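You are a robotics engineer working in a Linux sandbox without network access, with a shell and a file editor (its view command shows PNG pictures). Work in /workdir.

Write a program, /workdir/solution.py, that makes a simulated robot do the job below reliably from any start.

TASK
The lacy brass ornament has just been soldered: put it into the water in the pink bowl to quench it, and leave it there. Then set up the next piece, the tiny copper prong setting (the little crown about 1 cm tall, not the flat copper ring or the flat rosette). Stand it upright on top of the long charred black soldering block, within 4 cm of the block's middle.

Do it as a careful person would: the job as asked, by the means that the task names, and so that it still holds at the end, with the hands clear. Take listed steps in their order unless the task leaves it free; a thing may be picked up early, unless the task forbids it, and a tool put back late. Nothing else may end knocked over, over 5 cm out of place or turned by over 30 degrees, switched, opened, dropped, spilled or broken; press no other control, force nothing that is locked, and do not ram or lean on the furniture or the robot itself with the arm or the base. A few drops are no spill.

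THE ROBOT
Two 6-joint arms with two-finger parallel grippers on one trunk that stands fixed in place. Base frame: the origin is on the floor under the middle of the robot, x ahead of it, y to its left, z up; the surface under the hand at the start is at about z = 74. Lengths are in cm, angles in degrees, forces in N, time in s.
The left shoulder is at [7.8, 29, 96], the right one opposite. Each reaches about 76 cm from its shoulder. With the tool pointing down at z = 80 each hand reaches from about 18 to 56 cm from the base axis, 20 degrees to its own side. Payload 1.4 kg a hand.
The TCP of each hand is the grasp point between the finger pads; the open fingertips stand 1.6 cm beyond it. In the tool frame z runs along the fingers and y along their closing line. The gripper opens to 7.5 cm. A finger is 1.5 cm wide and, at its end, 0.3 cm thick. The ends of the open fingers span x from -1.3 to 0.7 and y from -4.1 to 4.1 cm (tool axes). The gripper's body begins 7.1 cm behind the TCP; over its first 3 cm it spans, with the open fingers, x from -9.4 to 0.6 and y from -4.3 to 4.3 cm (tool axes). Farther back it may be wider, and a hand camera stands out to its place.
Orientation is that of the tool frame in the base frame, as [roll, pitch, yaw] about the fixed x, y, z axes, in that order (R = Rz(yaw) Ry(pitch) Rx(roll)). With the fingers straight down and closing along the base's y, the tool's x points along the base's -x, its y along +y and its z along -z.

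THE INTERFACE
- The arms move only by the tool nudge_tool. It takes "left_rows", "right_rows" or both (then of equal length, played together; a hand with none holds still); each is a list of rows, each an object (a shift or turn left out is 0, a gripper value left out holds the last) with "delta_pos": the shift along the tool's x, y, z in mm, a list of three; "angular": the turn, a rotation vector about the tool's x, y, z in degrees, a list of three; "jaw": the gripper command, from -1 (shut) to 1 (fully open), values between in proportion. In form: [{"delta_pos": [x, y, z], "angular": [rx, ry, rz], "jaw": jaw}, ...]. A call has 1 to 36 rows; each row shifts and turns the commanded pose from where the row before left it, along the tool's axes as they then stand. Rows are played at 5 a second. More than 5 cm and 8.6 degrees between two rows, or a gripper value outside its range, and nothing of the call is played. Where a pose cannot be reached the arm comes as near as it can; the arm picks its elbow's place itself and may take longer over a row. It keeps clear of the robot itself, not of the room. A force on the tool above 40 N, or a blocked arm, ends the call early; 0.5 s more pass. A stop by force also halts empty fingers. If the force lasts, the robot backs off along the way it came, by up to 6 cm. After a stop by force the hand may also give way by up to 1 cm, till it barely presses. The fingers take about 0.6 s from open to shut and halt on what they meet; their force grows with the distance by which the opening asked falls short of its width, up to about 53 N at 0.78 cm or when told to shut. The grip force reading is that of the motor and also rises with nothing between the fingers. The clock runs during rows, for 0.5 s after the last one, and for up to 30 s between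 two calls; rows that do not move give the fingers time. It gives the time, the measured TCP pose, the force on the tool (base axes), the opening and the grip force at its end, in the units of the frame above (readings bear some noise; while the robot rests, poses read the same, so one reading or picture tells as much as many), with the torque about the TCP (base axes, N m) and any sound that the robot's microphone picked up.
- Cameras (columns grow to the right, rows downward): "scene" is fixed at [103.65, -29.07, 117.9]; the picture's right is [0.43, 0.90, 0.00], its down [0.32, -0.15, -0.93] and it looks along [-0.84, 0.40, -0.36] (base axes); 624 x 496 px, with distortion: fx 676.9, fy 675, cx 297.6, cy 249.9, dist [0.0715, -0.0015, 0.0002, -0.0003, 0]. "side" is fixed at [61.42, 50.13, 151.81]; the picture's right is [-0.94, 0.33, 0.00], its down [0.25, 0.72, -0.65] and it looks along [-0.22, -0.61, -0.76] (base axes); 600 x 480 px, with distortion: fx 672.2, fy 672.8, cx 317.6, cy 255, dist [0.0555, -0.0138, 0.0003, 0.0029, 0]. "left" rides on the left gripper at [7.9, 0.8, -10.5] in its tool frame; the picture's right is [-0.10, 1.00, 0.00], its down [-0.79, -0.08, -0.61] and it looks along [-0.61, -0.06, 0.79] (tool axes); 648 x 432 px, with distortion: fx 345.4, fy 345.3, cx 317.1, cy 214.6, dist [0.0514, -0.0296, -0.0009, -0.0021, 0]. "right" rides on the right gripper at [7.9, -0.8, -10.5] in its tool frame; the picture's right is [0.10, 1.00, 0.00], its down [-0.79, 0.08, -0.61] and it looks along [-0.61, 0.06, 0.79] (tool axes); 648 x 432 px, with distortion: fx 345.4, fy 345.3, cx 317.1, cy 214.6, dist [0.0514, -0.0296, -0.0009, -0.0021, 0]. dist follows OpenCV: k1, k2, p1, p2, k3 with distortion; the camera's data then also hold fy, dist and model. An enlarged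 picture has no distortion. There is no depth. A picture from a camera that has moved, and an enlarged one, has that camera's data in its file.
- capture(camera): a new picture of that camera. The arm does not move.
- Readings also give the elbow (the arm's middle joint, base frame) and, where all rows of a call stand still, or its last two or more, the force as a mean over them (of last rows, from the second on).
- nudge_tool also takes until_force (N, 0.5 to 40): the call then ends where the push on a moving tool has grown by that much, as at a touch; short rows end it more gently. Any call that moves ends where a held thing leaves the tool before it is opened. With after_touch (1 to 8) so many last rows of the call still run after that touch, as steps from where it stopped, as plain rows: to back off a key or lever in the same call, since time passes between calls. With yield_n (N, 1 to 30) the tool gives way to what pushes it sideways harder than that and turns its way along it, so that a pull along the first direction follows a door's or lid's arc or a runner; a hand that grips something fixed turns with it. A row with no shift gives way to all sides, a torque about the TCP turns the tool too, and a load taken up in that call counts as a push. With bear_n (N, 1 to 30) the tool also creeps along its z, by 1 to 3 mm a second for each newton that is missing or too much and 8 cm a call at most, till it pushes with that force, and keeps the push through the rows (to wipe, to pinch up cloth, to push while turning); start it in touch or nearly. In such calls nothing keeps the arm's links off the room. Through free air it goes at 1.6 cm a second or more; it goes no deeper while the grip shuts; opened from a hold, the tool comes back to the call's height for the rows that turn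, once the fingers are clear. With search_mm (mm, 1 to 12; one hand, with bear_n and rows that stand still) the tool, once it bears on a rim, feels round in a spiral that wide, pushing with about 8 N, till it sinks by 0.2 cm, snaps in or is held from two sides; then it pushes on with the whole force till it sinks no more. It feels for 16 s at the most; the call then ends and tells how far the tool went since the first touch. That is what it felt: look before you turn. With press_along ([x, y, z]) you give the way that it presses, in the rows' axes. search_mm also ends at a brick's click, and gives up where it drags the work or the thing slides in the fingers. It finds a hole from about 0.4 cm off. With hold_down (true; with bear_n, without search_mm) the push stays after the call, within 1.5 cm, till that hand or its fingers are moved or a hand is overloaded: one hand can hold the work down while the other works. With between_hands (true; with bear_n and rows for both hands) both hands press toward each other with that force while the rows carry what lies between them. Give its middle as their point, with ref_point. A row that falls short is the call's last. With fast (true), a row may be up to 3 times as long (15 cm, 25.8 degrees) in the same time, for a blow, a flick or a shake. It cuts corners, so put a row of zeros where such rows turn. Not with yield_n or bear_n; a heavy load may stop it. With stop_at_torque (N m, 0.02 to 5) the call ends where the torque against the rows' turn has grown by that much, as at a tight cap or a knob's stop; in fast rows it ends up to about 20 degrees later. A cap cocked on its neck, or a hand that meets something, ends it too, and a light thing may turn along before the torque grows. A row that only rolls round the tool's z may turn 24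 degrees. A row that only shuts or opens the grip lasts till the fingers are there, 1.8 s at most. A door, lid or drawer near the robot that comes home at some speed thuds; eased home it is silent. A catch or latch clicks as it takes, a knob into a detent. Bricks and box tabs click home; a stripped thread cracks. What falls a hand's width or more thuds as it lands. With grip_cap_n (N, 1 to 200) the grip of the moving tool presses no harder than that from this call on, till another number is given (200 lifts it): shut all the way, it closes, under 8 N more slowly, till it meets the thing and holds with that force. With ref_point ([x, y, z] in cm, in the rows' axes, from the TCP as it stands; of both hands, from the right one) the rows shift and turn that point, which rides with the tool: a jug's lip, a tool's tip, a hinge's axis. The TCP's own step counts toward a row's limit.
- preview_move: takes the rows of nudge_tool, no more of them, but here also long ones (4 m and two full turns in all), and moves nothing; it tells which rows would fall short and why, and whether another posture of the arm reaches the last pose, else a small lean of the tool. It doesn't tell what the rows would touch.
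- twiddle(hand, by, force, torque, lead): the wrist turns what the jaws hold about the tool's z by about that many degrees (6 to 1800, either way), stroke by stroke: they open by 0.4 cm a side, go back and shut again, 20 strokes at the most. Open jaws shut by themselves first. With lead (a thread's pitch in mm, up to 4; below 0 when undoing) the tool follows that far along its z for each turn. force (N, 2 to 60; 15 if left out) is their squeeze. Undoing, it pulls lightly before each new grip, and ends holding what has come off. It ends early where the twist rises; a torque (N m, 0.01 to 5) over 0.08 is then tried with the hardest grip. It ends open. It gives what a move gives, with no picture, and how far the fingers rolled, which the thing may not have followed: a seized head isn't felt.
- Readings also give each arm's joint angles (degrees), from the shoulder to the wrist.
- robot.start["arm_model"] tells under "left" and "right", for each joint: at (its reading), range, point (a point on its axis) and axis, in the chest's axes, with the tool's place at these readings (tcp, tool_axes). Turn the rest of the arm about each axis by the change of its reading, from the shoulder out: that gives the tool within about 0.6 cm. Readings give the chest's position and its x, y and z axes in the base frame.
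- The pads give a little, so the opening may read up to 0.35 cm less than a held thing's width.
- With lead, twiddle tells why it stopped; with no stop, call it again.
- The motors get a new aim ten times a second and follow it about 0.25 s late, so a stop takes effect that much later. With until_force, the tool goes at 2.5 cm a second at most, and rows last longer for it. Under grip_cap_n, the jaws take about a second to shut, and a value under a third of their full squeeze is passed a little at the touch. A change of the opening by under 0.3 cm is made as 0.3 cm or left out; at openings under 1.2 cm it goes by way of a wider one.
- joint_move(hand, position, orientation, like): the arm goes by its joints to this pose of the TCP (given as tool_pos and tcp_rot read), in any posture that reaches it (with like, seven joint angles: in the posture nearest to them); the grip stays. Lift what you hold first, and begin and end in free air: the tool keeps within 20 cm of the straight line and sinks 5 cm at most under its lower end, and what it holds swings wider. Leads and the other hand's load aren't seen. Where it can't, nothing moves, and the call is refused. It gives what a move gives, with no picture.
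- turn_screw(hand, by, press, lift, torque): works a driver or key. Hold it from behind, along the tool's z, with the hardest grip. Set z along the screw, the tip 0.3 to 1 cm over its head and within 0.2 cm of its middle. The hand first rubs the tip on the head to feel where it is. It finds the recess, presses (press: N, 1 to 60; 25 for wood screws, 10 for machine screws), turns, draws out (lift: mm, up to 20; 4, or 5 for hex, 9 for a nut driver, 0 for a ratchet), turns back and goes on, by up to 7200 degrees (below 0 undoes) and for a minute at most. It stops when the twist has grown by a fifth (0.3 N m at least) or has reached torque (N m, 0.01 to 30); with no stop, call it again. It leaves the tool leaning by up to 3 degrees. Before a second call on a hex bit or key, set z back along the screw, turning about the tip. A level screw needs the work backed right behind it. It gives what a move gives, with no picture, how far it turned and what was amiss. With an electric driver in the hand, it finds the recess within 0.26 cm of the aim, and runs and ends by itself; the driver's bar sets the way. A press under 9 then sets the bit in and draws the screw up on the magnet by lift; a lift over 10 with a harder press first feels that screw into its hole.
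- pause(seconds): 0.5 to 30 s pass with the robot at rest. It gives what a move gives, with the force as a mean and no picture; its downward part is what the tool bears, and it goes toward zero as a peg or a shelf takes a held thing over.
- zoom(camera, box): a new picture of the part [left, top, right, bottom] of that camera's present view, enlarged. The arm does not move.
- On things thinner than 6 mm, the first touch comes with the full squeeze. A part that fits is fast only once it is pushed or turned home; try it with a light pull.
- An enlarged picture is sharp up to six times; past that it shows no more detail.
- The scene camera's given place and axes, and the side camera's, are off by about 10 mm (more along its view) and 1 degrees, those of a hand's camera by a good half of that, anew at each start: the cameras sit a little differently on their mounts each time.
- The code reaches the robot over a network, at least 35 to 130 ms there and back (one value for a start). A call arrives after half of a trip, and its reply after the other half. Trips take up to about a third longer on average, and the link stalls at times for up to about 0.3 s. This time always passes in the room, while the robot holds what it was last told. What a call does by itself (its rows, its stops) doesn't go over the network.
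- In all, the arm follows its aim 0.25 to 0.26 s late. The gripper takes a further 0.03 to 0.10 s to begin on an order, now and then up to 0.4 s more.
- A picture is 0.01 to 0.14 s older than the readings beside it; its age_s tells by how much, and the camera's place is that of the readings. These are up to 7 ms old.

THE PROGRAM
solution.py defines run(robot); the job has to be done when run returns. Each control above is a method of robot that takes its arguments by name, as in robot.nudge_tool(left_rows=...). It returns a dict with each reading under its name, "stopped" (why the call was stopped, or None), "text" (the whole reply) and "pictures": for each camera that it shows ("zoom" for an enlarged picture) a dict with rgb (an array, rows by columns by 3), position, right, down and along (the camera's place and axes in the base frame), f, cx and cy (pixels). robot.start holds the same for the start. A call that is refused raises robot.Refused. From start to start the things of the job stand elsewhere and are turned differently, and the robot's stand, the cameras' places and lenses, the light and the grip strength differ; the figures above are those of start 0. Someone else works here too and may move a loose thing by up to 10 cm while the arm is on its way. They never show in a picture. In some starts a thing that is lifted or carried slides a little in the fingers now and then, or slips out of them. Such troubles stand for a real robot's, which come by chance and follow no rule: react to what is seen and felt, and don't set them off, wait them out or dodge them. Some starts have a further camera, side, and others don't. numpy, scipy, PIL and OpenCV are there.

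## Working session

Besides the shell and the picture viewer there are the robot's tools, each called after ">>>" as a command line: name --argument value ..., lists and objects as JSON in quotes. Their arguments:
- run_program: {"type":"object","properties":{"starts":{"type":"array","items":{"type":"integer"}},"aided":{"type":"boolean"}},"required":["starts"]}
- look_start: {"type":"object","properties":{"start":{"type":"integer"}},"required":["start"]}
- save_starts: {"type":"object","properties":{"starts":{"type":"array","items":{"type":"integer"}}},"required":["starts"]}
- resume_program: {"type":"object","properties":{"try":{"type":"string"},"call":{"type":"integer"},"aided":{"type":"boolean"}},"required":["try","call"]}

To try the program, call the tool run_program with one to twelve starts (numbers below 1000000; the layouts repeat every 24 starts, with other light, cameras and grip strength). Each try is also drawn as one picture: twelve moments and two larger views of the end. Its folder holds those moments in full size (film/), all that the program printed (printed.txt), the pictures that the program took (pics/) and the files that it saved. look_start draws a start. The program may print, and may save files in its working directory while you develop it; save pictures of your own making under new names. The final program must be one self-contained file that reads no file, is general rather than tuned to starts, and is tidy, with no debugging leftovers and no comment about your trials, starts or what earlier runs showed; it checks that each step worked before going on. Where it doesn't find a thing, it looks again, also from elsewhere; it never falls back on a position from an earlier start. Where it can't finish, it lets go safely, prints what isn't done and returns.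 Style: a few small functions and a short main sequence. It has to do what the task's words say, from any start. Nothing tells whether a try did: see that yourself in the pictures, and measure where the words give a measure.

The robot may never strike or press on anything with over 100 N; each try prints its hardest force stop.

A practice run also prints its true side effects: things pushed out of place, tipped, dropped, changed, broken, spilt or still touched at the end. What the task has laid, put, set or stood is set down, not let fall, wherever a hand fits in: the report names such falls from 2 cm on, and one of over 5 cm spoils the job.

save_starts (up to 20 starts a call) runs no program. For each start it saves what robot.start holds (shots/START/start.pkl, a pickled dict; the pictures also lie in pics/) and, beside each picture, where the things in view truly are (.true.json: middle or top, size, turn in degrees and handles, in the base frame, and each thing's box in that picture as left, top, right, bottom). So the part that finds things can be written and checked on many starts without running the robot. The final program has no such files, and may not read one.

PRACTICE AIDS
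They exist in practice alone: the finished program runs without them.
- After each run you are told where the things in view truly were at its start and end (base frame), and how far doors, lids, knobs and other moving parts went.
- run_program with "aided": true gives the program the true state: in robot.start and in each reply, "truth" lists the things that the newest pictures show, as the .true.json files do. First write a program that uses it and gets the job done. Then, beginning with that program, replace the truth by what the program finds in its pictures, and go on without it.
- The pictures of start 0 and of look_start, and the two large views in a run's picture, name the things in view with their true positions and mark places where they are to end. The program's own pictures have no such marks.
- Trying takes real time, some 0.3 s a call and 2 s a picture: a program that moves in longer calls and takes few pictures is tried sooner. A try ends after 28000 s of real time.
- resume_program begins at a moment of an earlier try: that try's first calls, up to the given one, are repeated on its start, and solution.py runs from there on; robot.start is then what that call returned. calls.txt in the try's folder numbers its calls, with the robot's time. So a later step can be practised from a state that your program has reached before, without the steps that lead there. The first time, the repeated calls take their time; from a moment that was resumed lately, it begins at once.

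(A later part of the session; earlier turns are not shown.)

```bash
cd /workdir; sed -n 1,460p dev/main.py
```

```text
"""Quench the brass ornament in the pink bowl, then stand the copper crown on the soldering block.

Lengths are in cm and angles in degrees. Each hand works by its own camera, which is first
calibrated on the fingertips and on the grain of the bench.
"""
import contextlib
import itertools
from collections import namedtuple
from typing import Callable, NamedTuple

import cv2
import numpy as np
from scipy.ndimage import map_coordinates
from scipy.optimize import least_squares, minimize
from scipy.spatial.transform import Rotation

UP = np.array([0.0, 0.0, 1.0])
BENCH = 74.0
BENCH_MIDDLE = np.array([48.0, 0.0, BENCH])
BLOCK_LENGTH, BLOCK_WIDTH, BLOCK_TOP = 35.0, 6.0, BENCH + 3.4
BOWL_RADIUS, BOWL_RIM, BOWL_FLOOR = 7.65, BENCH + 5.6, BENCH + 0.3
BEAD_RADIUS, BEAD_HEIGHT = 2.35, 1.6
BEADS = BEAD_RADIUS * np.array([[np.cos(a), np.sin(a), 0] for a in np.radians(np.arange(0, 360, 15))])
CROWN_HEIGHT = 0.9
# Sections of a finger from its end: tool z, tool x of its back, thickness. Its front is at x = 0.7.
FINGER = np.array([[1.6, -0.3, 0.25], [1.0, -0.85, 0.34], [0, -1.7, 0.53], [-1, -2.35, 0.73],
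                   [-4, -4.4, 1.95], [-5.5, -10, 2.7], [-6.5, -10, 2.7]])
PALM = np.array(list(itertools.product((0.9, -9.4), (-6.6, 6.6), (-6.3, -8))))
CAMERA = np.array(list(itertools.product((6.8, 10.2), (-2.5, 2.5), (-9.8, -13))))
PAD = np.array([0.05, 0, 1.15])  # the middle of the fingertips' pads in the tool frame
WRIST = np.array([-4.3, 0, -16.65])
SHOULDER, UPPER_ARM, FOREARM, WRIST_LINK = 2.0, 26.4, 25.2, 7.4
FULL_OPENING = 7.5
TILTS, EASY_TILT = range(-25, 46, 5), 10
CLEAR = BOWL_RIM + 3.5  # the height at which empty fingers pass over the work
# Poses of the left hand, as x, y, z, yaw and tilt.
PARK = (28, 34, 97, 0, 0)
LOOKOUTS = [(28, 16, 97, 0, 0), (28, 4, 97, 0, 0), (38, 3, 96, -15, 20), (38, 17, 96, 0, 14), (34, 10, 96, 0, 5)]
FURTHER_LOOKOUTS = [(46, 20, 92, 0, 25), (46, 6, 92, -15, 25), (30, -4, 93, -20, 0), (30, 26, 93, 0, 0)]
ROUNDS = 10

Pose = namedtuple("Pose", "at axes")
Scene = namedtuple("Scene", "bowl block views")


class Kind(NamedTuple):
    """How a thing is found and handled."""
    name: str
    spot: Callable  # gives its likely places in a view
    fit: Callable  # gives its pose from a close view, or None
    radius: float
    opening: float  # of the fingers on their way to it
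    force: float  # of the grip, in N
    widths: tuple  # the least and most that the fingers read when they hold it
    bulge: float  # how far its outline is off its centre
    flip: float  # the turn after which it again stands as it should
    hang: float  # how far it hangs below the pads
    press: float  # how much lower than the grip the fingers are sent, so that they feel the surface
    carry: float  # the height of its underside on the way


class Mishap(Exception):
    """Something was not as expected, so that the step must begin anew."""


# ---------------------------------------------------------------- geometry and pictures

def turn(vector):
    """The rotation matrix of a rotation vector in radians."""
    return Rotation.from_rotvec(vector).as_matrix()


def euler(order, angles):
    return Rotation.from_euler(order, angles, degrees=True).as_matrix()


def bearing(vector):
    return np.degrees(np.arctan2(vector[1], vector[0]))


def wrap(angle, period):
    return (angle + period / 2) % period - period / 2


def finger(side, opening, sections=FINGER):
    """Corners of one finger's sections in the tool frame."""
    return np.array([[x, side * (opening / 2 + y), z]
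                     for z, back, thick in sections for x in (0.7, back) for y in (0, thick)])


def plane(centre, half, scale):
    """A level square of points around centre, scale of them to the cm."""
    x, y = np.mgrid[-half:half:1 / scale, -half:half:1 / scale]
    return centre + np.dstack([x, y, 0 * x])


def blur(image, sigma):
    return cv2.GaussianBlur(np.float32(image), (0, 0), sigma)


def detail(image, sigma):
    """What stands out from its surroundings at the size sigma."""
    return blur(image, sigma) - blur(image, 2 * sigma)


def edges(image, sigma, soft):
    """The gradient, saturating so that faint edges count nearly as much as strong ones."""
    slope = np.dstack(np.gradient(blur(image, sigma)))
    return slope / (np.linalg.norm(slope, axis=2, keepdims=True) + soft)


def correlate(image, kernel):
    return cv2.filter2D(np.float32(image), -1, np.float32(kernel), borderType=cv2.BORDER_CONSTANT)


def likeness(image, pattern):
    return cv2.matchTemplate(image, pattern, cv2.TM_CCOEFF_NORMED)


def disc(size):
    return cv2.getStructuringElement(cv2.MORPH_ELLIPSE, (size, size))


def look_up(image, pixels):
    return map_coordinates(image, [pixels[..., 1], pixels[..., 0]], order=1)


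def peak(image):
    return np.unravel_index(image.argmax(), image.shape)


def peaks(score, points, least, most, spacing=21):
    """The points at the highest local maxima of score."""
    tops = (score == cv2.dilate(score, disc(spacing))) & (score > least)
    return points[tops][np.argsort(-score[tops])[:most]]


def refine(cost, steps, rounds):
    """Minimise cost from zero; gives the best arguments and the cost there."""
    simplex = np.vstack([np.zeros(len(steps)), np.diag(steps)])
    best = minimize(cost, simplex[0], method="Nelder-Mead", options=dict(initial_simplex=simplex, maxfev=rounds))
    return best.x, best.fun


class Camera:
    """A lens at a pose whose axes are the picture's right, its down and the line of sight."""

    def __init__(self, lens, pose):
        self.at, self.axes = pose
        self.focal = np.array([lens["f"], lens.get("fy", lens["f"])])
        self.middle = np.array([lens["cx"], lens["cy"]])
        self.dist = np.array(lens.get("dist", np.zeros(5)), float)

    def project(self, points):
        local = (points - self.at) @ self.axes
        x, y = (np.clip(local[..., i] / np.maximum(local[..., 2], 1e-3), -1.5, 1.5) for i in (0, 1))
        k1, k2, p1, p2, k3 = self.dist
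        r = x * x + y * y
        gain = 1 + r * (k1 + r * (k2 + r * k3)) + 2 * p1 * y + 2 * p2 * x
        return np.stack([x * gain + p2 * r, y * gain + p1 * r], -1) * self.focal + self.middle

    def at_height(self, points, z):
        """Where the lines of sight through points cross the height z."""
        return self.at + (points - self.at) * (z - self.at[2]) / (points[..., 2:] - self.at[2])


class View(Camera):
    """A hand camera's picture as white-balanced log colours, with the gripper masked out."""

    def __init__(self, picture, tool, mount, opening):
        super().__init__(picture, Pose(tool.at + tool.axes @ mount.at, tool.axes @ mount.axes))
        hidden = np.zeros(picture["rgb"].shape[:2], np.uint8)
        for part in [PALM] + [finger(s, opening, cut) for s in (-1, 1) for cut in (FINGER[:4], FINGER[3:])]:
            cv2.fillConvexPoly(hidden, cv2.convexHull(np.int32(Camera(picture, mount).project(part))), 1)
        self.free = 1 - cv2.dilate(hidden, disc(7))
        self.colour = np.log(blur(picture["rgb"], 0.7) + 12)
        self.colour -= np.median(self.colour, (0, 1))

    def sample(self, points):
        """Red, green and blue at a grid of points, and a mask of those in sight."""
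        pixels = np.float32(self.project(points))
        colour, free = (cv2.remap(image, pixels, None, cv2.INTER_LINEAR) for image in (self.colour, self.free))
        return (*cv2.split(colour), cv2.erode(free, disc(5)))


def face_on(view, at, half, scale):
    """A camera in the view's place that looks straight at a point, and what its pixels show of the plane there."""
    distance, size = np.linalg.norm(at - view.at), int(2 * half * scale)
    ahead = (at - view.at) / distance
    right = np.cross(view.axes[:, 1], ahead) / np.linalg.norm(np.cross(view.axes[:, 1], ahead))
    axes = np.c_[right, np.cross(ahead, right), ahead]
    row, column = (np.mgrid[:size, :size] - size / 2) / scale
    eye = Camera(dict(f=scale * distance, cx=size / 2, cy=size / 2), (view.at, axes))
    return eye, at + np.dstack([column, row]) @ axes[:, :2].T


# ---------------------------------------------------------------- calibration

def fit_mount(pictures, mount, opening):
    """Correct the camera's pose in the tool frame by where the dark fingertips show in the pictures."""
    zoom, reach = 3, 50
    brightest = np.log(np.max([p["rgb"] for p in pictures], axis=(0, 3)) + 10.0)
    slopes = edges(cv2.resize(brightest, None, fx=zoom, fy=zoom, interpolation=cv2.INTER_CUBIC), 2, 0.02)
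    fingers = [finger(side, opening, FINGER[:4]) for side in (-1, 1)]
    tips = np.array([corners[:2].mean(0) for corners in fingers])

    def moved(x):
        return Pose(mount.at + x[:3], mount.axes @ turn(x[3:]))

    def find_tip(outline):
        tip, anchor = outline[:2].mean(0), np.array([40, 6]) * zoom
        shape = np.zeros((40 * zoom, 80 * zoom), np.uint8)
        cv2.fillConvexPoly(shape, cv2.convexHull(np.int32((outline - tip + anchor) * 16)), 1, cv2.LINE_8, 4)
        pattern = -np.dstack(np.gradient(blur(shape, 1.5))) * np.linspace(2, 0.3, len(shape))[:, None, None]
        left, top = corner = np.int32(tip - anchor) - reach * zoom
        window = slopes[top:top + (2 * reach + 40) * zoom, left:left + (2 * reach + 80) * zoom]
        return peak(cv2.matchTemplate(window, np.float32(pattern), cv2.TM_CCORR))[::-1] + corner + anchor

    x = np.zeros(6)
    for _ in range(2):
        seen = np.array([(find_tip(Camera(pictures[0], moved(x)).project(f) * zoom + 1) - 1) / zoom for f in fingers])
        x = least_squares(lambda x: np.r_[(Camera(pictures[0], moved(x)).project(tips) - seen).ravel(),
                                          x[:3], x[3:] * 50], x).x
    return moved(x)


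def match_views(views):
    """Pairs of views that show the same speck, with the two rays to it in their cameras' axes."""
    points, found, pairs, rays = plane(BENCH_MIDDLE, 32, 12), [], [], []
    for view in views:
        _, green, _, free = view.sample(points)
        grain = np.uint8(np.clip(128 + 150 * (green - blur(green, 15)), 0, 255))
        keys, codes = cv2.SIFT_create(contrastThreshold=0.01).detectAndCompute(grain, cv2.erode(free, disc(5)))
        found.append((np.array([points[0, 0] + [k.pt[1] / 12, k.pt[0] / 12, 0] for k in keys]), codes))
    for a, b in itertools.combinations([i for i, (specks, _) in enumerate(found) if len(specks) > 1], 2):
        for best, second in cv2.BFMatcher().knnMatch(found[a][1], found[b][1], k=2):
            here, there = found[a][0][best.queryIdx], found[b][0][best.trainIdx]
            if best.distance < 0.7 * second.distance and np.linalg.norm(here - there) < 5:
                pairs.append((a, b))
                rays.append([(here - views[a].at) @ views[a].axes, (there - views[b].at) @ views[b].axes])
    if len(pairs) < 60:
        raise Mishap("too little of the bench shows to calibrate the camera")
    return np.array(pairs), rays / np.linalg.norm(rays, axis=2, keepdims=True)


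def adjust(tools, frames, mount, pairs, rays):
    """Make matched rays meet, most of them on the bench.

    Gives the turn by which the tool truly leans off its readings (in the arm's own frames),
    the tool's corrected poses, and the points in which the rays meet.
    """
    places, axes = (np.array(part) for part in zip(*tools))
    spread = np.r_[[0.05] * 3, np.tile(np.repeat([0.01, 0.25], 3), len(tools))]

    def corrected(x):
        own = x[3:].reshape(-1, 6)
        return places + own[:, 3:], turn(frames @ x[:3] + own[:, :3]) @ axes

    def meet(x):
        at, rotation = corrected(x)
        eyes = (at + rotation @ mount.at)[pairs]
        one, other = np.einsum("nkij,nkj->kni", (rotation @ mount.axes)[pairs], rays)
        base, normal = eyes[:, 1] - eyes[:, 0], np.cross(one, other)
        miss = 2 * (normal * base).sum(1) / np.linalg.norm(np.cross(base, one + other), axis=1)
        parallax = np.linalg.norm(normal, axis=1)
        depth = (np.cross(base, other) * normal).sum(1) / parallax ** 2
        return eyes[:, 0] + depth[:, None] * one, miss, parallax

    def off_level(z):
        return z - np.where(z < (BENCH + BLOCK_TOP) / 2, BENCH, BLOCK_TOP)

    def solve(x, level):
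        def errors(x, tolerance):
            points, miss, parallax = meet(x)
            e = np.r_[miss, (off_level(points[:, 2]) * parallax / 30)[level]] / tolerance
            return np.r_[np.sign(e) * np.sqrt(np.log1p(e * e)), 2 * x / spread]
        for tolerance in (0.012, 0.003):
            x = least_squares(errors, x, args=(tolerance,), x_scale=spread, ftol=1e-4).x
        points, miss, parallax = meet(x)
        return x, points, (abs(miss) < 0.003) & (parallax > 0.12)

    x, points, sound = solve(0 * spread, [])
    slopes = np.mgrid[-0.15:0.151:0.01, -0.15:0.151:0.01, -2:2:0.2].reshape(3, -1).T
    spots = np.c_[(points - BENCH_MIDDLE)[:, :2], np.ones(len(points))]
    flat = max((sound & (abs(off_level(points[:, 2] - spots @ slope)) < 0.3) for slope in slopes), key=np.sum)
    x, points, sound = solve(x, flat)
    x, points, sound = solve(x, sound & (abs(off_level(points[:, 2])) < 0.4))
    return x[:3], [Pose(*pose) for pose in zip(*corrected(x))], points[sound]


# ---------------------------------------------------------------- finding things

def large_pink(red, green, blue, least):
    """Mask of the pink patches of more than least pixels."""
    _, labels, sizes, _ = cv2.connectedComponentsWithStats(np.uint8((red - green > 0.4) & (blue > green)))
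    return np.uint8((labels > 0) & (sizes[labels, cv2.CC_STAT_AREA] > least))


def find_bowl(view):
    """Score and centre of the bowl's rim, a bright circle along the outline of the pink."""
    points = plane(np.r_[BENCH_MIDDLE[:2], BOWL_RIM], 32, 6)
    red, green, blue, free = view.sample(points)
    pink, outline = large_pink(red, green, blue, 90), np.zeros_like(free)
    if pink.any():
        cv2.polylines(outline, [cv2.convexHull(cv2.findNonZero(pink))], True, 1, 3)
    rim = (np.clip(detail(red, 1.2) / 0.05, -1, 1) + outline) * pink * free
    found = []
    for size in np.arange(0.88, 1.14, 0.02):
        band = np.exp(-((np.hypot(*np.mgrid[-59:60, -59:60]) / 6 - size * BOWL_RADIUS) / 0.18) ** 2)
        score = correlate(rim, band / band.sum())
        found.append((score.max(), view.at + (points[peak(score)] - view.at) / size))
    return max(found, key=lambda circle: circle[0])


def lace_in_water(view, bowl):
    """The densest fine detail that shows through the bowl's water."""
    points = plane(np.r_[bowl[:2], BOWL_FLOOR + 1], 8, 8)
    red, green, _, free = view.sample(points)
    through_mouth = np.linalg.norm(view.at_height(points, bowl[2]) - bowl, axis=2) < BOWL_RADIUS - 0.8
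    on_floor = np.linalg.norm((points - bowl)[..., :2], axis=2) < BOWL_RADIUS - 2
    water = cv2.erode(free * (through_mouth & on_floor & (red - green < 0.3)), disc(7))
    return blur(np.minimum(abs(detail(green, 1)) / 0.03, 1) * water, 10).max()


def find_block(views, cloud):
    """The block's top face: a long rectangle of edges that holds the specks at its height."""
    raised = cloud[abs(cloud[:, 2] - BLOCK_TOP) < 1]
    if len(raised) < 20:
        return None
    points = plane(np.median(raised, 0), 32, 5)
    specks = np.histogram2d(*(raised - points[0, 0])[:, :2].T, bins=len(points), range=[[0, 64]] * 2)[0] / len(raised)
    lines, seen = 0, 0
    for view in views:
        _, green, _, free = view.sample(points)
        lines, seen = lines + free * (edges(green, 1, 0.02) @ [1, 1j]) ** 2, seen + free
    x, y = np.mgrid[-95:96, -95:96] / 5
    found = []
    for angle in np.radians(np.arange(0, 180, 1.5)):
        local = (x + 1j * y) * np.exp(-1j * angle)
        along, across = abs(local.real) - BLOCK_LENGTH / 2, abs(local.imag) - BLOCK_WIDTH / 2
        sides, ends = np.exp(-(across / 0.3) ** 2) * (along < 0), np.exp(-(along / 0.6) ** 2) * (across < 0)
        crosswise = (lines * np.exp(-2j * angle)).real / np.maximum(seen, 1)
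        score = correlate(crosswise, 0.4 * ends / ends.sum() - sides / sides.sum())
        score += 0.5 * correlate(specks, (along < 0) & (across < 0))
        found.append((score.max(), Pose(points[peak(score)], turn(angle * UP))))
    score, block = max(found, key=lambda rectangle: rectangle[0])
    print('   block', score, block.at, bearing(block.axes[:, 0]))  # DBG
    return block if score > 0.6 else None


def is_brass(red, green, blue):
    return (green - blue > 0.15) & (red - green < 0.5 * (green - blue))


def spot_ornament(view):
    """Places with much fine brassy detail."""
    points = plane(np.r_[BENCH_MIDDLE[:2], BLOCK_TOP], 32, 8)
    red, green, blue, free = view.sample(points)
    lace = np.minimum(abs(detail(green, 1)) / 0.06, 1) * is_brass(red, green, blue) * free
    return peaks(blur(lace, 12), points, 0.15, 3)


def rings_through(eye, dots):
    """Centres and axes of all rings that have three of their beads, each four from the next, in line with dots."""
    local, found = (dots - eye.at) @ eye.axes, []
    for a, b, c in itertools.permutations(range(len(dots)), 3):
        if a < c and max(np.linalg.norm(local[[a, c]] - local[b], axis=1)) < 1.5 * BEAD_RADIUS:
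            rays = local[[a, b, c], :2] / local[[a, b, c], 2:]
            _, turns, shifts = cv2.solveP3P(BEADS[[-4, 0, 4]], rays, np.eye(3), None, cv2.SOLVEPNP_AP3P)
            found += [np.r_[s, t].ravel() for s, t in zip(shifts, turns) if 0.7 < s[2, 0] / local[0, 2] < 1.4]
    found = np.reshape(found, (-1, 6))
    return eye.at + found[:, :3] @ eye.axes.T, eye.axes @ turn(found[:, 3:])


def fit_beads(eye, silver, dots):
    """The pose of the ring of beads in a picture of silveriness; None if it does not show clearly."""
    def shine(centre, axes):
        """Beads that hide one another count once, and those on the far side less."""
        spokes = BEADS @ axes.swapaxes(-1, -2)
        pixels = eye.project(centre[..., None, :] + spokes)
        spots = np.complex64(pixels @ [1, 1j])
        shared = np.exp(-abs(spots[..., None] - spots[..., None, :]) ** 2 / 12).sum(-1)
        return np.mean(look_up(silver, pixels) * (1 - 0.1 * spokes @ eye.axes[:, 2]) / shared, -1)

    def settle(centre, axes):
        x, _ = refine(lambda x: -shine(centre + x[:3], axes @ turn(x[3:])), [0.1] * 3 + [0.05] * 3, 500)
        return Pose(centre + x[:3], axes @ turn(x[3:]))

    centres, axes = rings_through(eye, dots)
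    if not len(centres):
        return None
    rings = [settle(centres[i], axes[i]) for i in np.argsort(-shine(centres, axes))[:6]]
    ring = max(rings, key=lambda ring: shine(*ring))
    beads, gaps = (look_up(silver, eye.project(ring.at + BEADS @ (ring.axes @ euler("z", a)).T)) for a in (0, 7.5))
    print('   beads', np.sort(beads - gaps)[-10:].mean().round(2))  # DBG
    return ring if np.sort(beads - gaps)[-10:].mean() > 0.24 else None


def fit_ornament(view, guess):
    """The ornament's pose: at its cage's centre, z toward its silver beads and x toward its leaves."""
    eye, points = face_on(view, guess.at, 6, 20)
    red, green, blue, free = view.sample(points)
    silver, brass = detail(1.5 * blue - 0.8 * green, 1.5) * free, is_brass(red, green, blue) * free
    ring = fit_beads(eye, silver, peaks(silver * (blur(brass, 6) > 0.1), points, 0.04, 32, 5))
    if not ring:
        return None

    def hoops(normal, size, depths):
        return eye.project(np.vstack([ring.at + size * BEADS @ ring.axes.T - depth * normal for depth in depths]))

    def brassy(normal):
        return look_up(blur(brass, 1), hoops(normal, 0.92, (0.35, 1.5))).mean() + 0.08 * normal @ guess.axes[:, 2]

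    normal = max(ring.axes[:, 2], -ring.axes[:, 2], key=brassy)
    cage = cv2.fillConvexPoly(0 * brass, cv2.convexHull(np.int32(hoops(normal, 1.1, (0, BEAD_HEIGHT)))), 1)
    patches = cv2.connectedComponents(brass | cage)[1]
    centre, rays = ring.at - BEAD_HEIGHT / 2 * normal, points[np.isin(patches, patches[cage > 0]) > cage] - view.at
    leaves = view.at - centre + rays * ((centre - view.at) @ normal / (rays @ normal))[:, None]
    across = np.cross(normal, leaves[np.linalg.norm(leaves, axis=1) < 4.5].sum(0) + 1500 * guess.axes[:, 0] + 1e-6)
    across /= np.linalg.norm(across)
    return Pose(centre, np.c_[np.cross(across, normal), across, normal])


def spot_crown(view):
    """Small, lone reddish spots away from the bowl's pink."""
    points = plane(BENCH_MIDDLE + UP * CROWN_HEIGHT / 2, 32, 8)
    red, green, blue, free = view.sample(points)
    bowl = cv2.dilate(large_pink(red, green, blue, 150), disc(9))
    redness = blur(np.clip(red - green, -0.1, 0.6) * free * (1 - bowl), 3)
    return peaks(redness - cv2.dilate(redness, disc(33) - np.pad(disc(29), 2)), points, 0.04, 3)


def crown_model():
    """Points of the crown's basket about its centre, their redness and yellowness, and points of its prongs."""
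    x, y, z = points = np.mgrid[-0.59:0.6:0.02, -0.59:0.6:0.02, -0.33:0.58:0.02].reshape(3, -1)
    out, along = np.maximum(abs(x), abs(y)) - 0.485, np.minimum(abs(x), abs(y)) - 0.485
    posts = np.hypot(out - 0.01, along - 0.01) < 0.05
    wires = posts | (np.hypot(out, abs(z) - 0.27) < 0.045) & (along < 0)
    basket = (wires | (abs(out) < 0.016) & (abs(z) < 0.27)) & (z < 0.34)
    return points.T[basket], np.where(wires[basket, None], [0.3, 0.35], [0.72, -0.15]), points.T[posts & (z > 0.34)]


BASKET, BASKET_TINTS, PRONGS = crown_model()


def fit_crown(view, guess):
    """The crown's pose, z toward its prongs, by matching drawings of it, standing and lying, to the picture."""
    eye, points = face_on(view, guess.at, 3.4, 30)
    size, margin = len(points), 72
    red, green, blue, _ = view.sample(points)
    tints = blur(np.dstack([red - green, 2 * (green - blue)]), 0.6)
    tints = np.clip(tints - np.median(tints, (0, 1)), -0.4, 0.8)
    tints[..., 1] -= blur(tints[..., 1], 8)

    def paint(body, colours):
        far_first = np.argsort(-body @ eye.axes[:, 2])
        u, v = np.clip(np.int32(eye.project(body[far_first]) + 0.5), 0, size - 1).T
        image = np.zeros((size, size, 2))
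        image[v, u] = np.broadcast_to(colours, (len(body), 2))[far_first]
        return blur(image, 1)
```

```bash
cd /workdir; sed -n 460,920p dev/main.py
```

```text
        return blur(image, 1)

    def draw(at, axes):
        image = paint(at + BASKET @ axes.T, BASKET_TINTS)
        image[..., 1] -= blur(image[..., 1], 8)
        return image

    def match(tip):
        trials = []
        for yaw, depth in itertools.product(range(0, 90 + tip, 15), (1, 0.85)):
            drawing = draw(view.at + depth * (guess.at - view.at), euler("yz", [tip, yaw]))
            score = likeness(tints, drawing[margin:-margin, margin:-margin])
            trials.append((score.max(), peak(score), yaw, depth))
        _, (top, left), yaw, depth = max(trials)
        ray = depth * (points[top - margin + size // 2, left - margin + size // 2] - view.at)
        window = np.s_[top:top + size - 2 * margin, left:left + size - 2 * margin]

        def pose(x):
            shift = np.c_[eye.axes[:, :2], ray] @ x[:3].clip(-0.2, 0.2)
            return Pose(view.at + ray + shift, euler("yz", [tip, yaw + x[3]]))

        x, cost = refine(lambda x: -likeness(tints[window], draw(*pose(x))[window]).item(), [0.04, 0.04, 0.05, 7], 120)
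        return -cost, pose(x)

    def prongs(axes):
        outside = np.clip(1 - 3 * paint(at + BASKET @ axes.T, 1), 0, 1)
        return (paint(at + PRONGS @ axes.T, 1) * outside * (tints - 0.07)).sum() + axes[:, 2] @ guess.axes[:, 2]

    fits = match(0), match(90)
    score, (at, axes) = max(fits, key=lambda fit: fit[0] + 0.025 * abs(fit[1].axes[:, 2] @ guess.axes[:, 2]))
    print('   crown', np.array([f[0] for f in fits]), np.array([prongs(axes), prongs(axes * [-1, 1, -1])]).round())  # DBG
    axes = max(axes, axes * [-1, 1, -1], key=prongs)
    return Pose(at + 0.11 * axes[:, 2], axes) if score > 0.78 else None


# ---------------------------------------------------------------- the hands

def posture(yaw, tilt):
    """Tool axes with the fingers pointing down, tilted toward the direction yaw."""
    return euler("yz", [-tilt, yaw]) @ np.diag([-1.0, 1.0, -1.0])


class Hand:
    """One arm with its gripper and camera. The places it is sent to are those of PAD."""

    def __init__(self, robot, side):
        self.robot, self.side = robot, side
        self.base = robot.start["chest position"] + np.r_[robot.start["arm_model"][side]["point"][0][:2], 0]
        self.lean, self.held = np.zeros(3), None
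        self.blocked = []  # closing lines with which the fingers did not get round a thing
        self.read(robot.start)
        self.lens = robot.start["pictures"][side]
        to_tool = self.reading.axes.T
        axes = Rotation.from_matrix(to_tool @ np.c_[self.lens["right"], self.lens["down"], self.lens["along"]])
        self.mount = self.given_mount = Pose(to_tool @ (self.lens["position"] - self.reading.at), axes.as_matrix())

    def read(self, reply):
        self.reading = Pose(np.array(reply[self.side + "_tool_pos"]), euler("xyz", reply[self.side + "_tcp_rot"]))
        self.opening = reply[self.side + "_gripper_width"]

    def frame(self):
        """Axes of the vertical plane in which the arm lies."""
        return euler("z", bearing(self.reading.at + self.reading.axes @ WRIST - self.base))

    def tool(self):
        """The tool's pose, corrected for how it leans off its readings."""
        return Pose(self.reading.at, turn(self.frame() @ self.lean) @ self.reading.axes)

    def pad(self):
        return self.reading.at + self.tool().axes @ PAD

    def reaches(self, at, axes):
        """Whether the arm's length and its wrist's pitch and roll allow this pose, with some to spare."""
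        wrist = at + axes @ (WRIST - PAD) - self.base
        frame = euler("z", bearing(wrist))
        (out, _, up), local = wrist @ frame, frame.T @ turn(-frame @ self.lean) @ axes
        pitch = np.arctan2(local[0, 2], -local[2, 2])
        out, up = out - SHOULDER - WRIST_LINK * np.sin(pitch), up + WRIST_LINK * np.cos(pitch)
        span = np.hypot(out, up)
        if not 15 < span < UPPER_ARM + FOREARM - 0.9:
            return False
        slope = np.arctan2(up, out) - np.arccos((span ** 2 + FOREARM ** 2 - UPPER_ARM ** 2) / (2 * span * FOREARM))
        return np.degrees(slope - pitch) < 8 and local[1, 1] > -0.3

    def play(self, rows, **options):
        """Play rows; it is a mishap if the arm is stopped or what it holds is lost."""
        reply = self.robot.nudge_tool(**{self.side + "_rows": rows}, **options)
        self.read(reply)
        if reply["stopped"]: print("STOP", reply["stopped"])  # DBG
        stop = reply["stopped"] or ""
        if self.held and (self.opening < 0.4 or "left the tool" in stop):
            lost, self.held = self.held, None
            raise Mishap(f"the {lost.name} slipped out of the fingers")
        if stop and "left the tool" not in stop:
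            raise Mishap(f"the arm was {stop}")

    def move(self, shift, twist=np.zeros(3), pace=3.0):
        """Shift and turn the tool's aim, by vectors in the base frame."""
        count = int(np.ceil(max(1, np.linalg.norm(shift) / pace, np.degrees(np.linalg.norm(twist)) / (2 * pace))))
        start = self.reading.axes
        rows = [dict(delta_pos=(10 * shift / count @ turn(twist * i / count) @ start).tolist(),
                     angular=np.degrees(twist / count @ start).tolist()) for i in range(count)]
        for first in range(0, count, 36):
            self.play(rows[first:first + 36])

    def go(self, at, axes=None, slack=0.5):
        """Move to a pose, and make up for what the soft joints fall short."""
        axes = self.tool().axes if axes is None else axes
        for gain in (1, 0.8, 0.7, 0.6, 0.6):
            twist = Rotation.from_matrix(axes @ self.tool().axes.T).as_rotvec()
            if np.linalg.norm(at - self.pad()) < slack and np.linalg.norm(twist) < 0.04:
                break
            self.move(gain * (at - axes @ PAD - self.reading.at), gain * twist, pace=1.5 if self.held else 3.0)
        print("   go", self.side[0], at, "err", self.pad() - at, gain)  # DBG

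    def lower(self, at):
        """Step down toward at until there, or until the tool no longer follows because it touches."""
        heights, lag, follows = [self.pad()[2]], 0, True
        while heights[-1] > at[2] + 0.1 and len(heights) < 40:
            error = at - self.pad()
            step = min(-error[2], 0.4)
            self.move(np.r_[0.4 * follows * error[:2], -step])
            sunk = heights[-1] - self.pad()[2]
            heights.append(self.pad()[2])
            lag, follows = lag + step - sunk, sunk > 0.15
            under_way = len(heights) > 6 and heights[0] - heights[-1] > 0.5
            if lag > 3.2 or under_way and heights[-5] - heights[-1] < 0.35 and heights[-1] > at[2] + 0.4:
                self.move(1.2 * UP)
                break
        print("   lower", np.array(heights), "err", self.pad() - at, "lag", round(lag, 2))  # DBG

    def rise(self, z):
        if self.pad()[2] < z - 0.5:
            self.go(np.r_[self.pad()[:2], z])

    def open(self, opening):
        self.held = None
        self.play([dict(jaw=min(opening / FULL_OPENING, 1) * 2 - 1)] + [{}] * 3)

    def let_go(self):
        """Lower what is held until it rests, open the fingers and lift them clear."""
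        if self.held:
            with contextlib.suppress(Mishap):
                self.lower(np.r_[self.pad()[:2], BENCH - 1])
        self.open(self.opening + 1.8)
        self.rise(CLEAR)

    def grip(self, kind):
        """Shut the fingers, and check by their opening that they hold the thing."""
        self.play([dict(jaw=-1)] + [{}] * 3, grip_cap_n=kind.force)
        self.play([{}] * 2)
        print("   grip", self.opening)  # DBG
        if not kind.widths[0] < self.opening < kind.widths[1]:
            raise Mishap(f"the fingers missed the {kind.name}")
        self.held = kind

    def visit(self, x, y, z, yaw, tilt):
        """Go to a high pose, given for the left hand and mirrored for the right."""
        mirror = np.sign(self.base[1])
        self.go(np.array([x, mirror * y, z]), posture(mirror * yaw, tilt), slack=1.5)

    def park(self):
        """Get out of the way, as far as that is possible."""
        with contextlib.suppress(Mishap, self.robot.Refused):
            self.rise(CLEAR)
            self.visit(*PARK)

    def capture(self):
        return self.robot.capture(camera=self.side)["pictures"][self.side]

    def look(self):
        return View(self.capture(), self.tool(), self.mount, self.opening)

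    def look_at(self, at, half):
        """An enlarged view of what lies within half of a place; None if that is out of the picture."""
        tool, size = self.tool(), np.array(self.lens["rgb"].shape[1::-1])
        camera = Camera(self.lens, Pose(tool.at + tool.axes @ self.mount.at, tool.axes @ self.mount.axes))
        pixel = camera.project(at)
        if (pixel < 0).any() or (pixel > size).any():
            return None
        reach = np.minimum(max(45, half * camera.focal[0] / np.linalg.norm(at - camera.at)) * size / size[1], size / 2)
        middle = np.clip(pixel, reach, size - reach)
        box = np.r_[middle - reach, middle + reach].astype(int).tolist()
        return View(self.robot.zoom(camera=self.side, box=box)["pictures"]["zoom"], tool, self.mount, self.opening)


# ---------------------------------------------------------------- the job

ORNAMENT = Kind("ornament", spot_ornament, fit_ornament, radius=3, opening=FULL_OPENING, force=15, widths=(1.3, 7),
                bulge=0.8, flip=180, hang=1.05, press=0, carry=BOWL_RIM + 2.2)
CROWN = Kind("crown", spot_crown, fit_crown, radius=1, opening=3.2, force=12, widths=(0.55, 1.7),
             bulge=0, flip=360, hang=0.7, press=1.7, carry=BOWL_RIM + 1)


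def survey(hand):
    """Calibrate the hand on pictures from several lookouts, and find the bowl and the block in them."""
    hand.rise(CLEAR)
    pictures, readings, frames = [], [], []
    for lookout in LOOKOUTS:
        hand.visit(*lookout)
        if not pictures:
            hand.open(FULL_OPENING)
        pictures.append(hand.capture())
        readings.append(hand.reading)
        frames.append(hand.frame())
    hand.mount = fit_mount(pictures, hand.given_mount, hand.opening)

    def views(tools):
        return [View(picture, tool, hand.mount, hand.opening) for picture, tool in zip(pictures, tools)]

    hand.lean, tools, cloud = adjust(readings, np.array(frames), hand.mount, *match_views(views(readings)))
    seen = views(tools)
    score, bowl = max(map(find_bowl, seen), key=lambda found: found[0])
    print("survey", hand.side, hand.mount.at, np.degrees(hand.lean), len(cloud), "bowl", score, bowl)  # DBG
    return Scene(bowl if score > 0.6 else None, find_block(seen, cloud), seen)


def inspect(hand, kind, guess):
    """A thing's pose from a close view of where it is guessed to be; None if it does not show there."""
    view = hand.look_at(guess.at, kind.radius + 3)
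    thing = view and kind.fit(view, guess)
    print("  seen", kind.name, "guess", guess.at, thing and (thing.at, thing.at - hand.pad(), round(bearing(thing.axes[:, 1]) - 90), thing.axes[:, 2]))  # DBG
    return thing


def search(hand, kind, expected=()):
    """Look for a thing from here, then from one lookout after another; expected places come first."""
    upright = np.diag(UP)  # as axes of a guess: z is likely up, and nothing is known of x and y
    for lookout in [None] + LOOKOUTS + FURTHER_LOOKOUTS:
        if lookout:
            hand.visit(*lookout)
        for place in [*expected, *kind.spot(hand.look())]:
            thing = inspect(hand, kind, Pose(place, upright))
            if thing:
                return thing
    raise Mishap(f"the {kind.name} is nowhere to be seen")


def crowding(at, axes, opening, scene):
    """How far the gripper in this pose comes too near the bench, the bowl and the block."""
    sections = np.array([np.interp(np.arange(-1, 6.6, 0.75), -FINGER[:, 0], column) for column in FINGER.T]).T
    points = at + (np.vstack([finger(-1, opening, sections), finger(1, opening, sections), CAMERA]) - PAD) @ axes.T
    gaps = [points[:, 2] - BENCH]
    if scene.bowl is not None:
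        inside, *outside = np.linalg.norm((np.vstack([at, points]) - scene.bowl)[:, :2], axis=1) - BOWL_RADIUS
        gaps.append(np.maximum(points[:, 2] - BOWL_RIM, np.sign(inside) * np.array(outside)))
    if scene.block:
        local = (points - scene.block.at) @ scene.block.axes
        gaps.append(np.c_[abs(local[:, :2]) - [BLOCK_LENGTH / 2, BLOCK_WIDTH / 2], local[:, 2]].max(1))
    wanted = np.minimum(1.2, 0.5 * (points[:, 2] - at[2]))
    return np.maximum(wanted - np.min(gaps, 0), 0).max()


def choose(hand, options, opening, scene):
    """Of options (cost, place, yaw, tilt), the cheapest yaw and tilt within reach that keep the gripper clear."""
    def total(option):
        cost, (x, y, z), yaw, tilt = option
        at, axes = np.array([x, y, max(z, BENCH + 0.7)]), posture(yaw, tilt)
        aside = abs(wrap(yaw - bearing(at - hand.base), 360))
        short = sum(not hand.reaches(place, axes) for place in (at, np.array([x, y, CLEAR])))
        return cost + 0.05 * aside + 40 * crowding(at, axes, opening, scene) + 500 * short

    best = min(options, key=total)
    print("  choose", round(best[0], 1), np.array(best[2:]), round(total(best), 1), "crowding", round(crowding(best[1], posture(*best[2:]), opening, scene), 2))  # DBG
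    return best[2:]


def level_tilt(kind, thing, yaw, tilt):
    """The tilt at which a thing gripped with this yaw and tilt would stand as it should."""
    forward, _, up = thing.axes[:, 2] @ euler("z", yaw)
    return EASY_TILT + wrap(tilt + np.degrees(np.arctan2(forward, up)) - EASY_TILT, kind.flip)


def grip_point(kind, thing, axes):
    """Where the pads take a thing: midway between its sides and above its centre, more so if it is on edge."""
    leaves, _, normal = thing.axes.T
    return thing.at + 0.25 * UP + kind.bulge * (leaves @ axes[:, 1] * axes[:, 1] + UP - normal[2] * normal)


def choose_grasp(hand, kind, thing, scene):
    """The yaw and tilt that take a thing by plain sides, and so that it can be set down as it should stand."""
    options = []
    for yaw, tilt in itertools.product(range(0, 360, 4), TILTS):
        axes, level = posture(yaw, tilt), level_tilt(kind, thing, yaw, tilt)
        x, y, z = abs(axes[:, 1] @ thing.axes)
        askew = 25 * (x if kind.bulge else min(x, y)) + 70 * z
        unlevel = abs(level - np.clip(level, TILTS[0], TILTS[-1]))
        blocked = sum(abs(line @ axes[:, 1]) > 0.87 for line in hand.blocked)
        cost = askew + 0.4 * abs(tilt - EASY_TILT) + 0.7 * unlevel + 4 * blocked
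        options.append((cost, grip_point(kind, thing, axes), yaw, tilt))
    return choose(hand, options, kind.opening, scene)


def close_in(hand, kind, thing, axes, height=None):
    """Hover over a thing, at first clear of all the work, and see that it is still there; gives its pose anew."""
    at = grip_point(kind, thing, axes)
    height = height or max(6, CLEAR - 1 - at[2])
    hand.go(at + height * UP - max(height - 3.5, 0) * axes[:, 2] * (1 - UP), axes, slack=0.15 + 0.1 * height)
    seen = inspect(hand, kind, thing)
    if not seen and height > 2:
        raise Mishap(f"the {kind.name} is gone from its place")
    if seen and np.linalg.norm(seen.at - thing.at) > 1.5 + 0.3 * height:
        raise Mishap(f"the {kind.name} has moved")
    return seen or thing


def lift(hand, bowl):
    """Lift the held thing, drawing it out from under the bowl's rim if it lay beside the bowl."""
    at = np.r_[hand.pad()[:2], hand.held.carry + hand.held.hang]
    if bowl is not None:
        distance, wanted = np.linalg.norm((at - bowl)[:2]), BOWL_RADIUS + hand.held.radius + 0.3
        if BOWL_RADIUS - 1 < distance < wanted:
            at[:2] = bowl[:2] + (at - bowl)[:2] * wanted / distance
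    hand.go(at)


def straddle(hand, kind, thing, axes):
    """Lower the open fingers round a thing, anew until they are seen to be there; gives its pose."""
    drift = np.zeros(3)
    for slack in (0.42, 0.42, 0.6, 0.9):
        at = grip_point(kind, thing, axes) - drift
        hand.go(at + 1.8 * UP, slack=0.6)
        hand.lower(at - kind.press * UP)
        thing = inspect(hand, kind, thing) or thing
        if np.linalg.norm(hand.pad() - grip_point(kind, thing, axes)) < slack:
            return thing
        hand.blocked.append(axes[:, 1])
        drift = 0.7 * np.clip(hand.pad() - at, -1, 1) * (1 - UP)
    raise Mishap(f"the fingers do not get to the {kind.name}")


def pick(hand, kind, thing, scene):
    """Close in on a thing, watching it all the way, and lift it. Gives the tilt to set it down with."""
    yaw, tilt = choose_grasp(hand, kind, thing, scene)
    axes = posture(yaw, tilt)
    hand.open(kind.opening)
    for height in (None, 3.5, 1.8):
        thing = close_in(hand, kind, thing, axes, height)
    thing = straddle(hand, kind, thing, axes)
    hand.grip(kind._replace(hang=kind.hang + kind.radius * np.hypot(*thing.axes[:2, 2])))
    lift(hand, scene.bowl)
    return level_tilt(kind, thing, yaw, tilt)


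def carry(hand, at, level, scene):
    """Bring the held thing over a place, as level as the arm's reach allows."""
    options = [(abs(tilt - level), at + hand.held.hang * UP, bearing(at - hand.base) + angle, tilt)
               for angle in range(-75, 76, 15) for tilt in [*TILTS, np.clip(level, TILTS[0], TILTS[-1])]]
    axes = posture(*choose(hand, options, hand.opening + 1.8, scene))
    hand.go(np.r_[at[:2], hand.held.carry + hand.held.hang], axes)


def carry_over_bowl(hand, level, scene):
    """Bring the held thing over the bowl, following that if it was moved; gives the middle of its floor, or None."""
    for _ in range(4):
        carry(hand, np.r_[scene.bowl[:2], BOWL_FLOOR], level, scene)
        score, bowl = find_bowl(hand.look())
        print("  bowl", score, bowl)  # DBG
        if score > 0.55 and np.linalg.norm((bowl - scene.bowl)[:2]) < 1.2:
            return np.r_[bowl[:2], BOWL_FLOOR]
        if score > 0.25:
            scene = scene._replace(bowl=bowl)
    return None


def set_down(hand, at):
    """Lower the held thing on to a place, and let go of it there."""
    hand.go(at + (hand.held.hang + 1.7) * UP, slack=0.4)
    hand.let_go()


def quench(hand):
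    """One round of the first step: True if the ornament lies in the bowl, else an attempt to put it there."""
    scene = survey(hand)
    if scene.bowl is None:
        raise Mishap("the bowl is nowhere to be seen")
    print("  lace", np.array([lace_in_water(view, scene.bowl) for view in scene.views]))  # DBG
    if np.median([lace_in_water(view, scene.bowl) for view in scene.views]) > 0.36:
        return True
    ornament = search(hand, ORNAMENT)
    if np.linalg.norm(ornament.at - np.r_[scene.bowl[:2], BOWL_FLOOR]) < BOWL_RADIUS - 2:
        return True
    level = pick(hand, ORNAMENT, ornament, scene)
    floor = carry_over_bowl(hand, level, scene)
    if floor is None:
        carry(hand, ornament.at, level, scene)
        raise Mishap("the bowl was not found under the hand")
    set_down(hand, floor)
    return False


def on_middle(crown, block):
    """Whether the crown is on top of the block and well within 4 cm of its middle."""
    offset = crown.at - block.at - CROWN_HEIGHT / 2 * UP
    return np.linalg.norm(offset[:2]) < 2.3 and abs(offset[2]) < 1.7


def set_up(hand):
    """One round of the second step: True if the crown stands in place, else an attempt to stand it there."""
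    scene = survey(hand)
    if not scene.block:
        raise Mishap("the block is nowhere to be seen")
    crown = search(hand, CROWN, [scene.block.at + CROWN_HEIGHT / 2 * UP])
    crown = close_in(hand, CROWN, crown, posture(*choose_grasp(hand, CROWN, crown, scene)))
    if crown.axes[2, 2] > 0.9 and on_middle(crown, scene.block):
        hand.visit(*LOOKOUTS[-1])
        return on_middle(search(hand, CROWN, [crown.at]), scene.block)
    carry(hand, scene.block.at, pick(hand, CROWN, crown, scene), scene)
    set_down(hand, scene.block.at)
    return False


def persist(hand, step):
    """Repeat a step until it is seen to be done; gives what stood in the way if it never is."""
    trouble = "it did not stay in place"
    for _ in range(ROUNDS):
        try:
            if step(hand):
                return None
        except (Mishap, hand.robot.Refused) as mishap:
            trouble = mishap
            print("!", mishap)  # DBG
            with contextlib.suppress(Mishap, hand.robot.Refused):
                hand.let_go()
    return trouble


def run(robot):
    left, right = Hand(robot, "left"), Hand(robot, "right")
    left.park()
    trouble = persist(right, quench)
    right.park()
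    if trouble:
        print(f"Not done: the ornament is not quenched ({trouble}), so the crown is not set up either.")
        return
    trouble = persist(left, set_up)
    if trouble:
        left.park()
        print(f"Not done: the ornament is quenched, but the crown is not set up ({trouble}).")
        return
    print("Done: the ornament lies in the water and the crown stands on the block.")
```

```bash
cd /workdir; cat dev/res.py dev/wrap.py dev/o.sh; ls; ls runs 2>/dev/null | tail -20
```

```text
# ---- practice: resume from the middle of a try ----
_init = Hand.__init__
def init(self, robot, side):
    if side not in robot.start["pictures"] or "arm_model" not in robot.start:
        robot.start = dict(robot.start, pictures={s: robot.capture(camera=s)["pictures"][s] for s in ("left", "right")},
                           arm_model={s: dict(point=[[6.0, y, 0]]) for s, y in (("left", 30), ("right", -30))})
    _init(self, robot, side)
Hand.__init__ = init
ROUNDS = 7
if "@MODE@" == "ornament":
    def set_up(hand): return True
if "@MODE@" == "crown":
    def quench(hand): return True


# ---- development wrapper ----
_run = run
def run(robot):
    import pickle, traceback, contextlib, sys
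    np.set_printoptions(precision=2, suppress=True, linewidth=200)
    log = [('start', {}, robot.start)]
    class Spy:
        start = robot.start
        Refused = robot.Refused
        def __getattr__(self, name):
            def call(**k):
                r = getattr(robot, name)(**k)
                log.append((name, k, r))
                if name in ('capture', 'zoom'): print('  [pic', sum(l[0] in ('capture', 'zoom') for l in log) - 1, 'call', len(log) - 1, end=']')
                return r
            return call
    try:
        with open('out.txt', 'w') as f, contextlib.redirect_stdout(f):
            _run(Spy())
    except Exception:
        traceback.print_exc(file=sys.stdout)
    finally:
        pickle.dump(log, open('log.pkl', 'wb'))
    print(''.join(l for l in open('out.txt') if l.startswith(('STOP', 'touch', 'Not', 'Done', '!')))[:1500])
#!/bin/bash
# compact view of a run's log
sed -E 's/array\(//g; s/\]\)/]/g; s/ +/ /g; s/\[ /[/g; s/ \]/]/g; s/ call [0-9]+//g' /workdir/runs/$1/out.txt | grep -vE '^ ?(\[pic [0-9]+\])? ?go . \[[-0-9. ]+ 9[0-9]\.\]' | cut -c1-${2:-170}
dev
pics
runs
shots
solution.py
start0
028_start111
029_start104
029_start111
030_start104
030_start111
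031_start112
031_start113
031_start114
031_start115
031_start116
031_start117
031_start118
031_start119
031_start120
031_start121
031_start122
031_start123
032_start115
032_start121
033_start115
```

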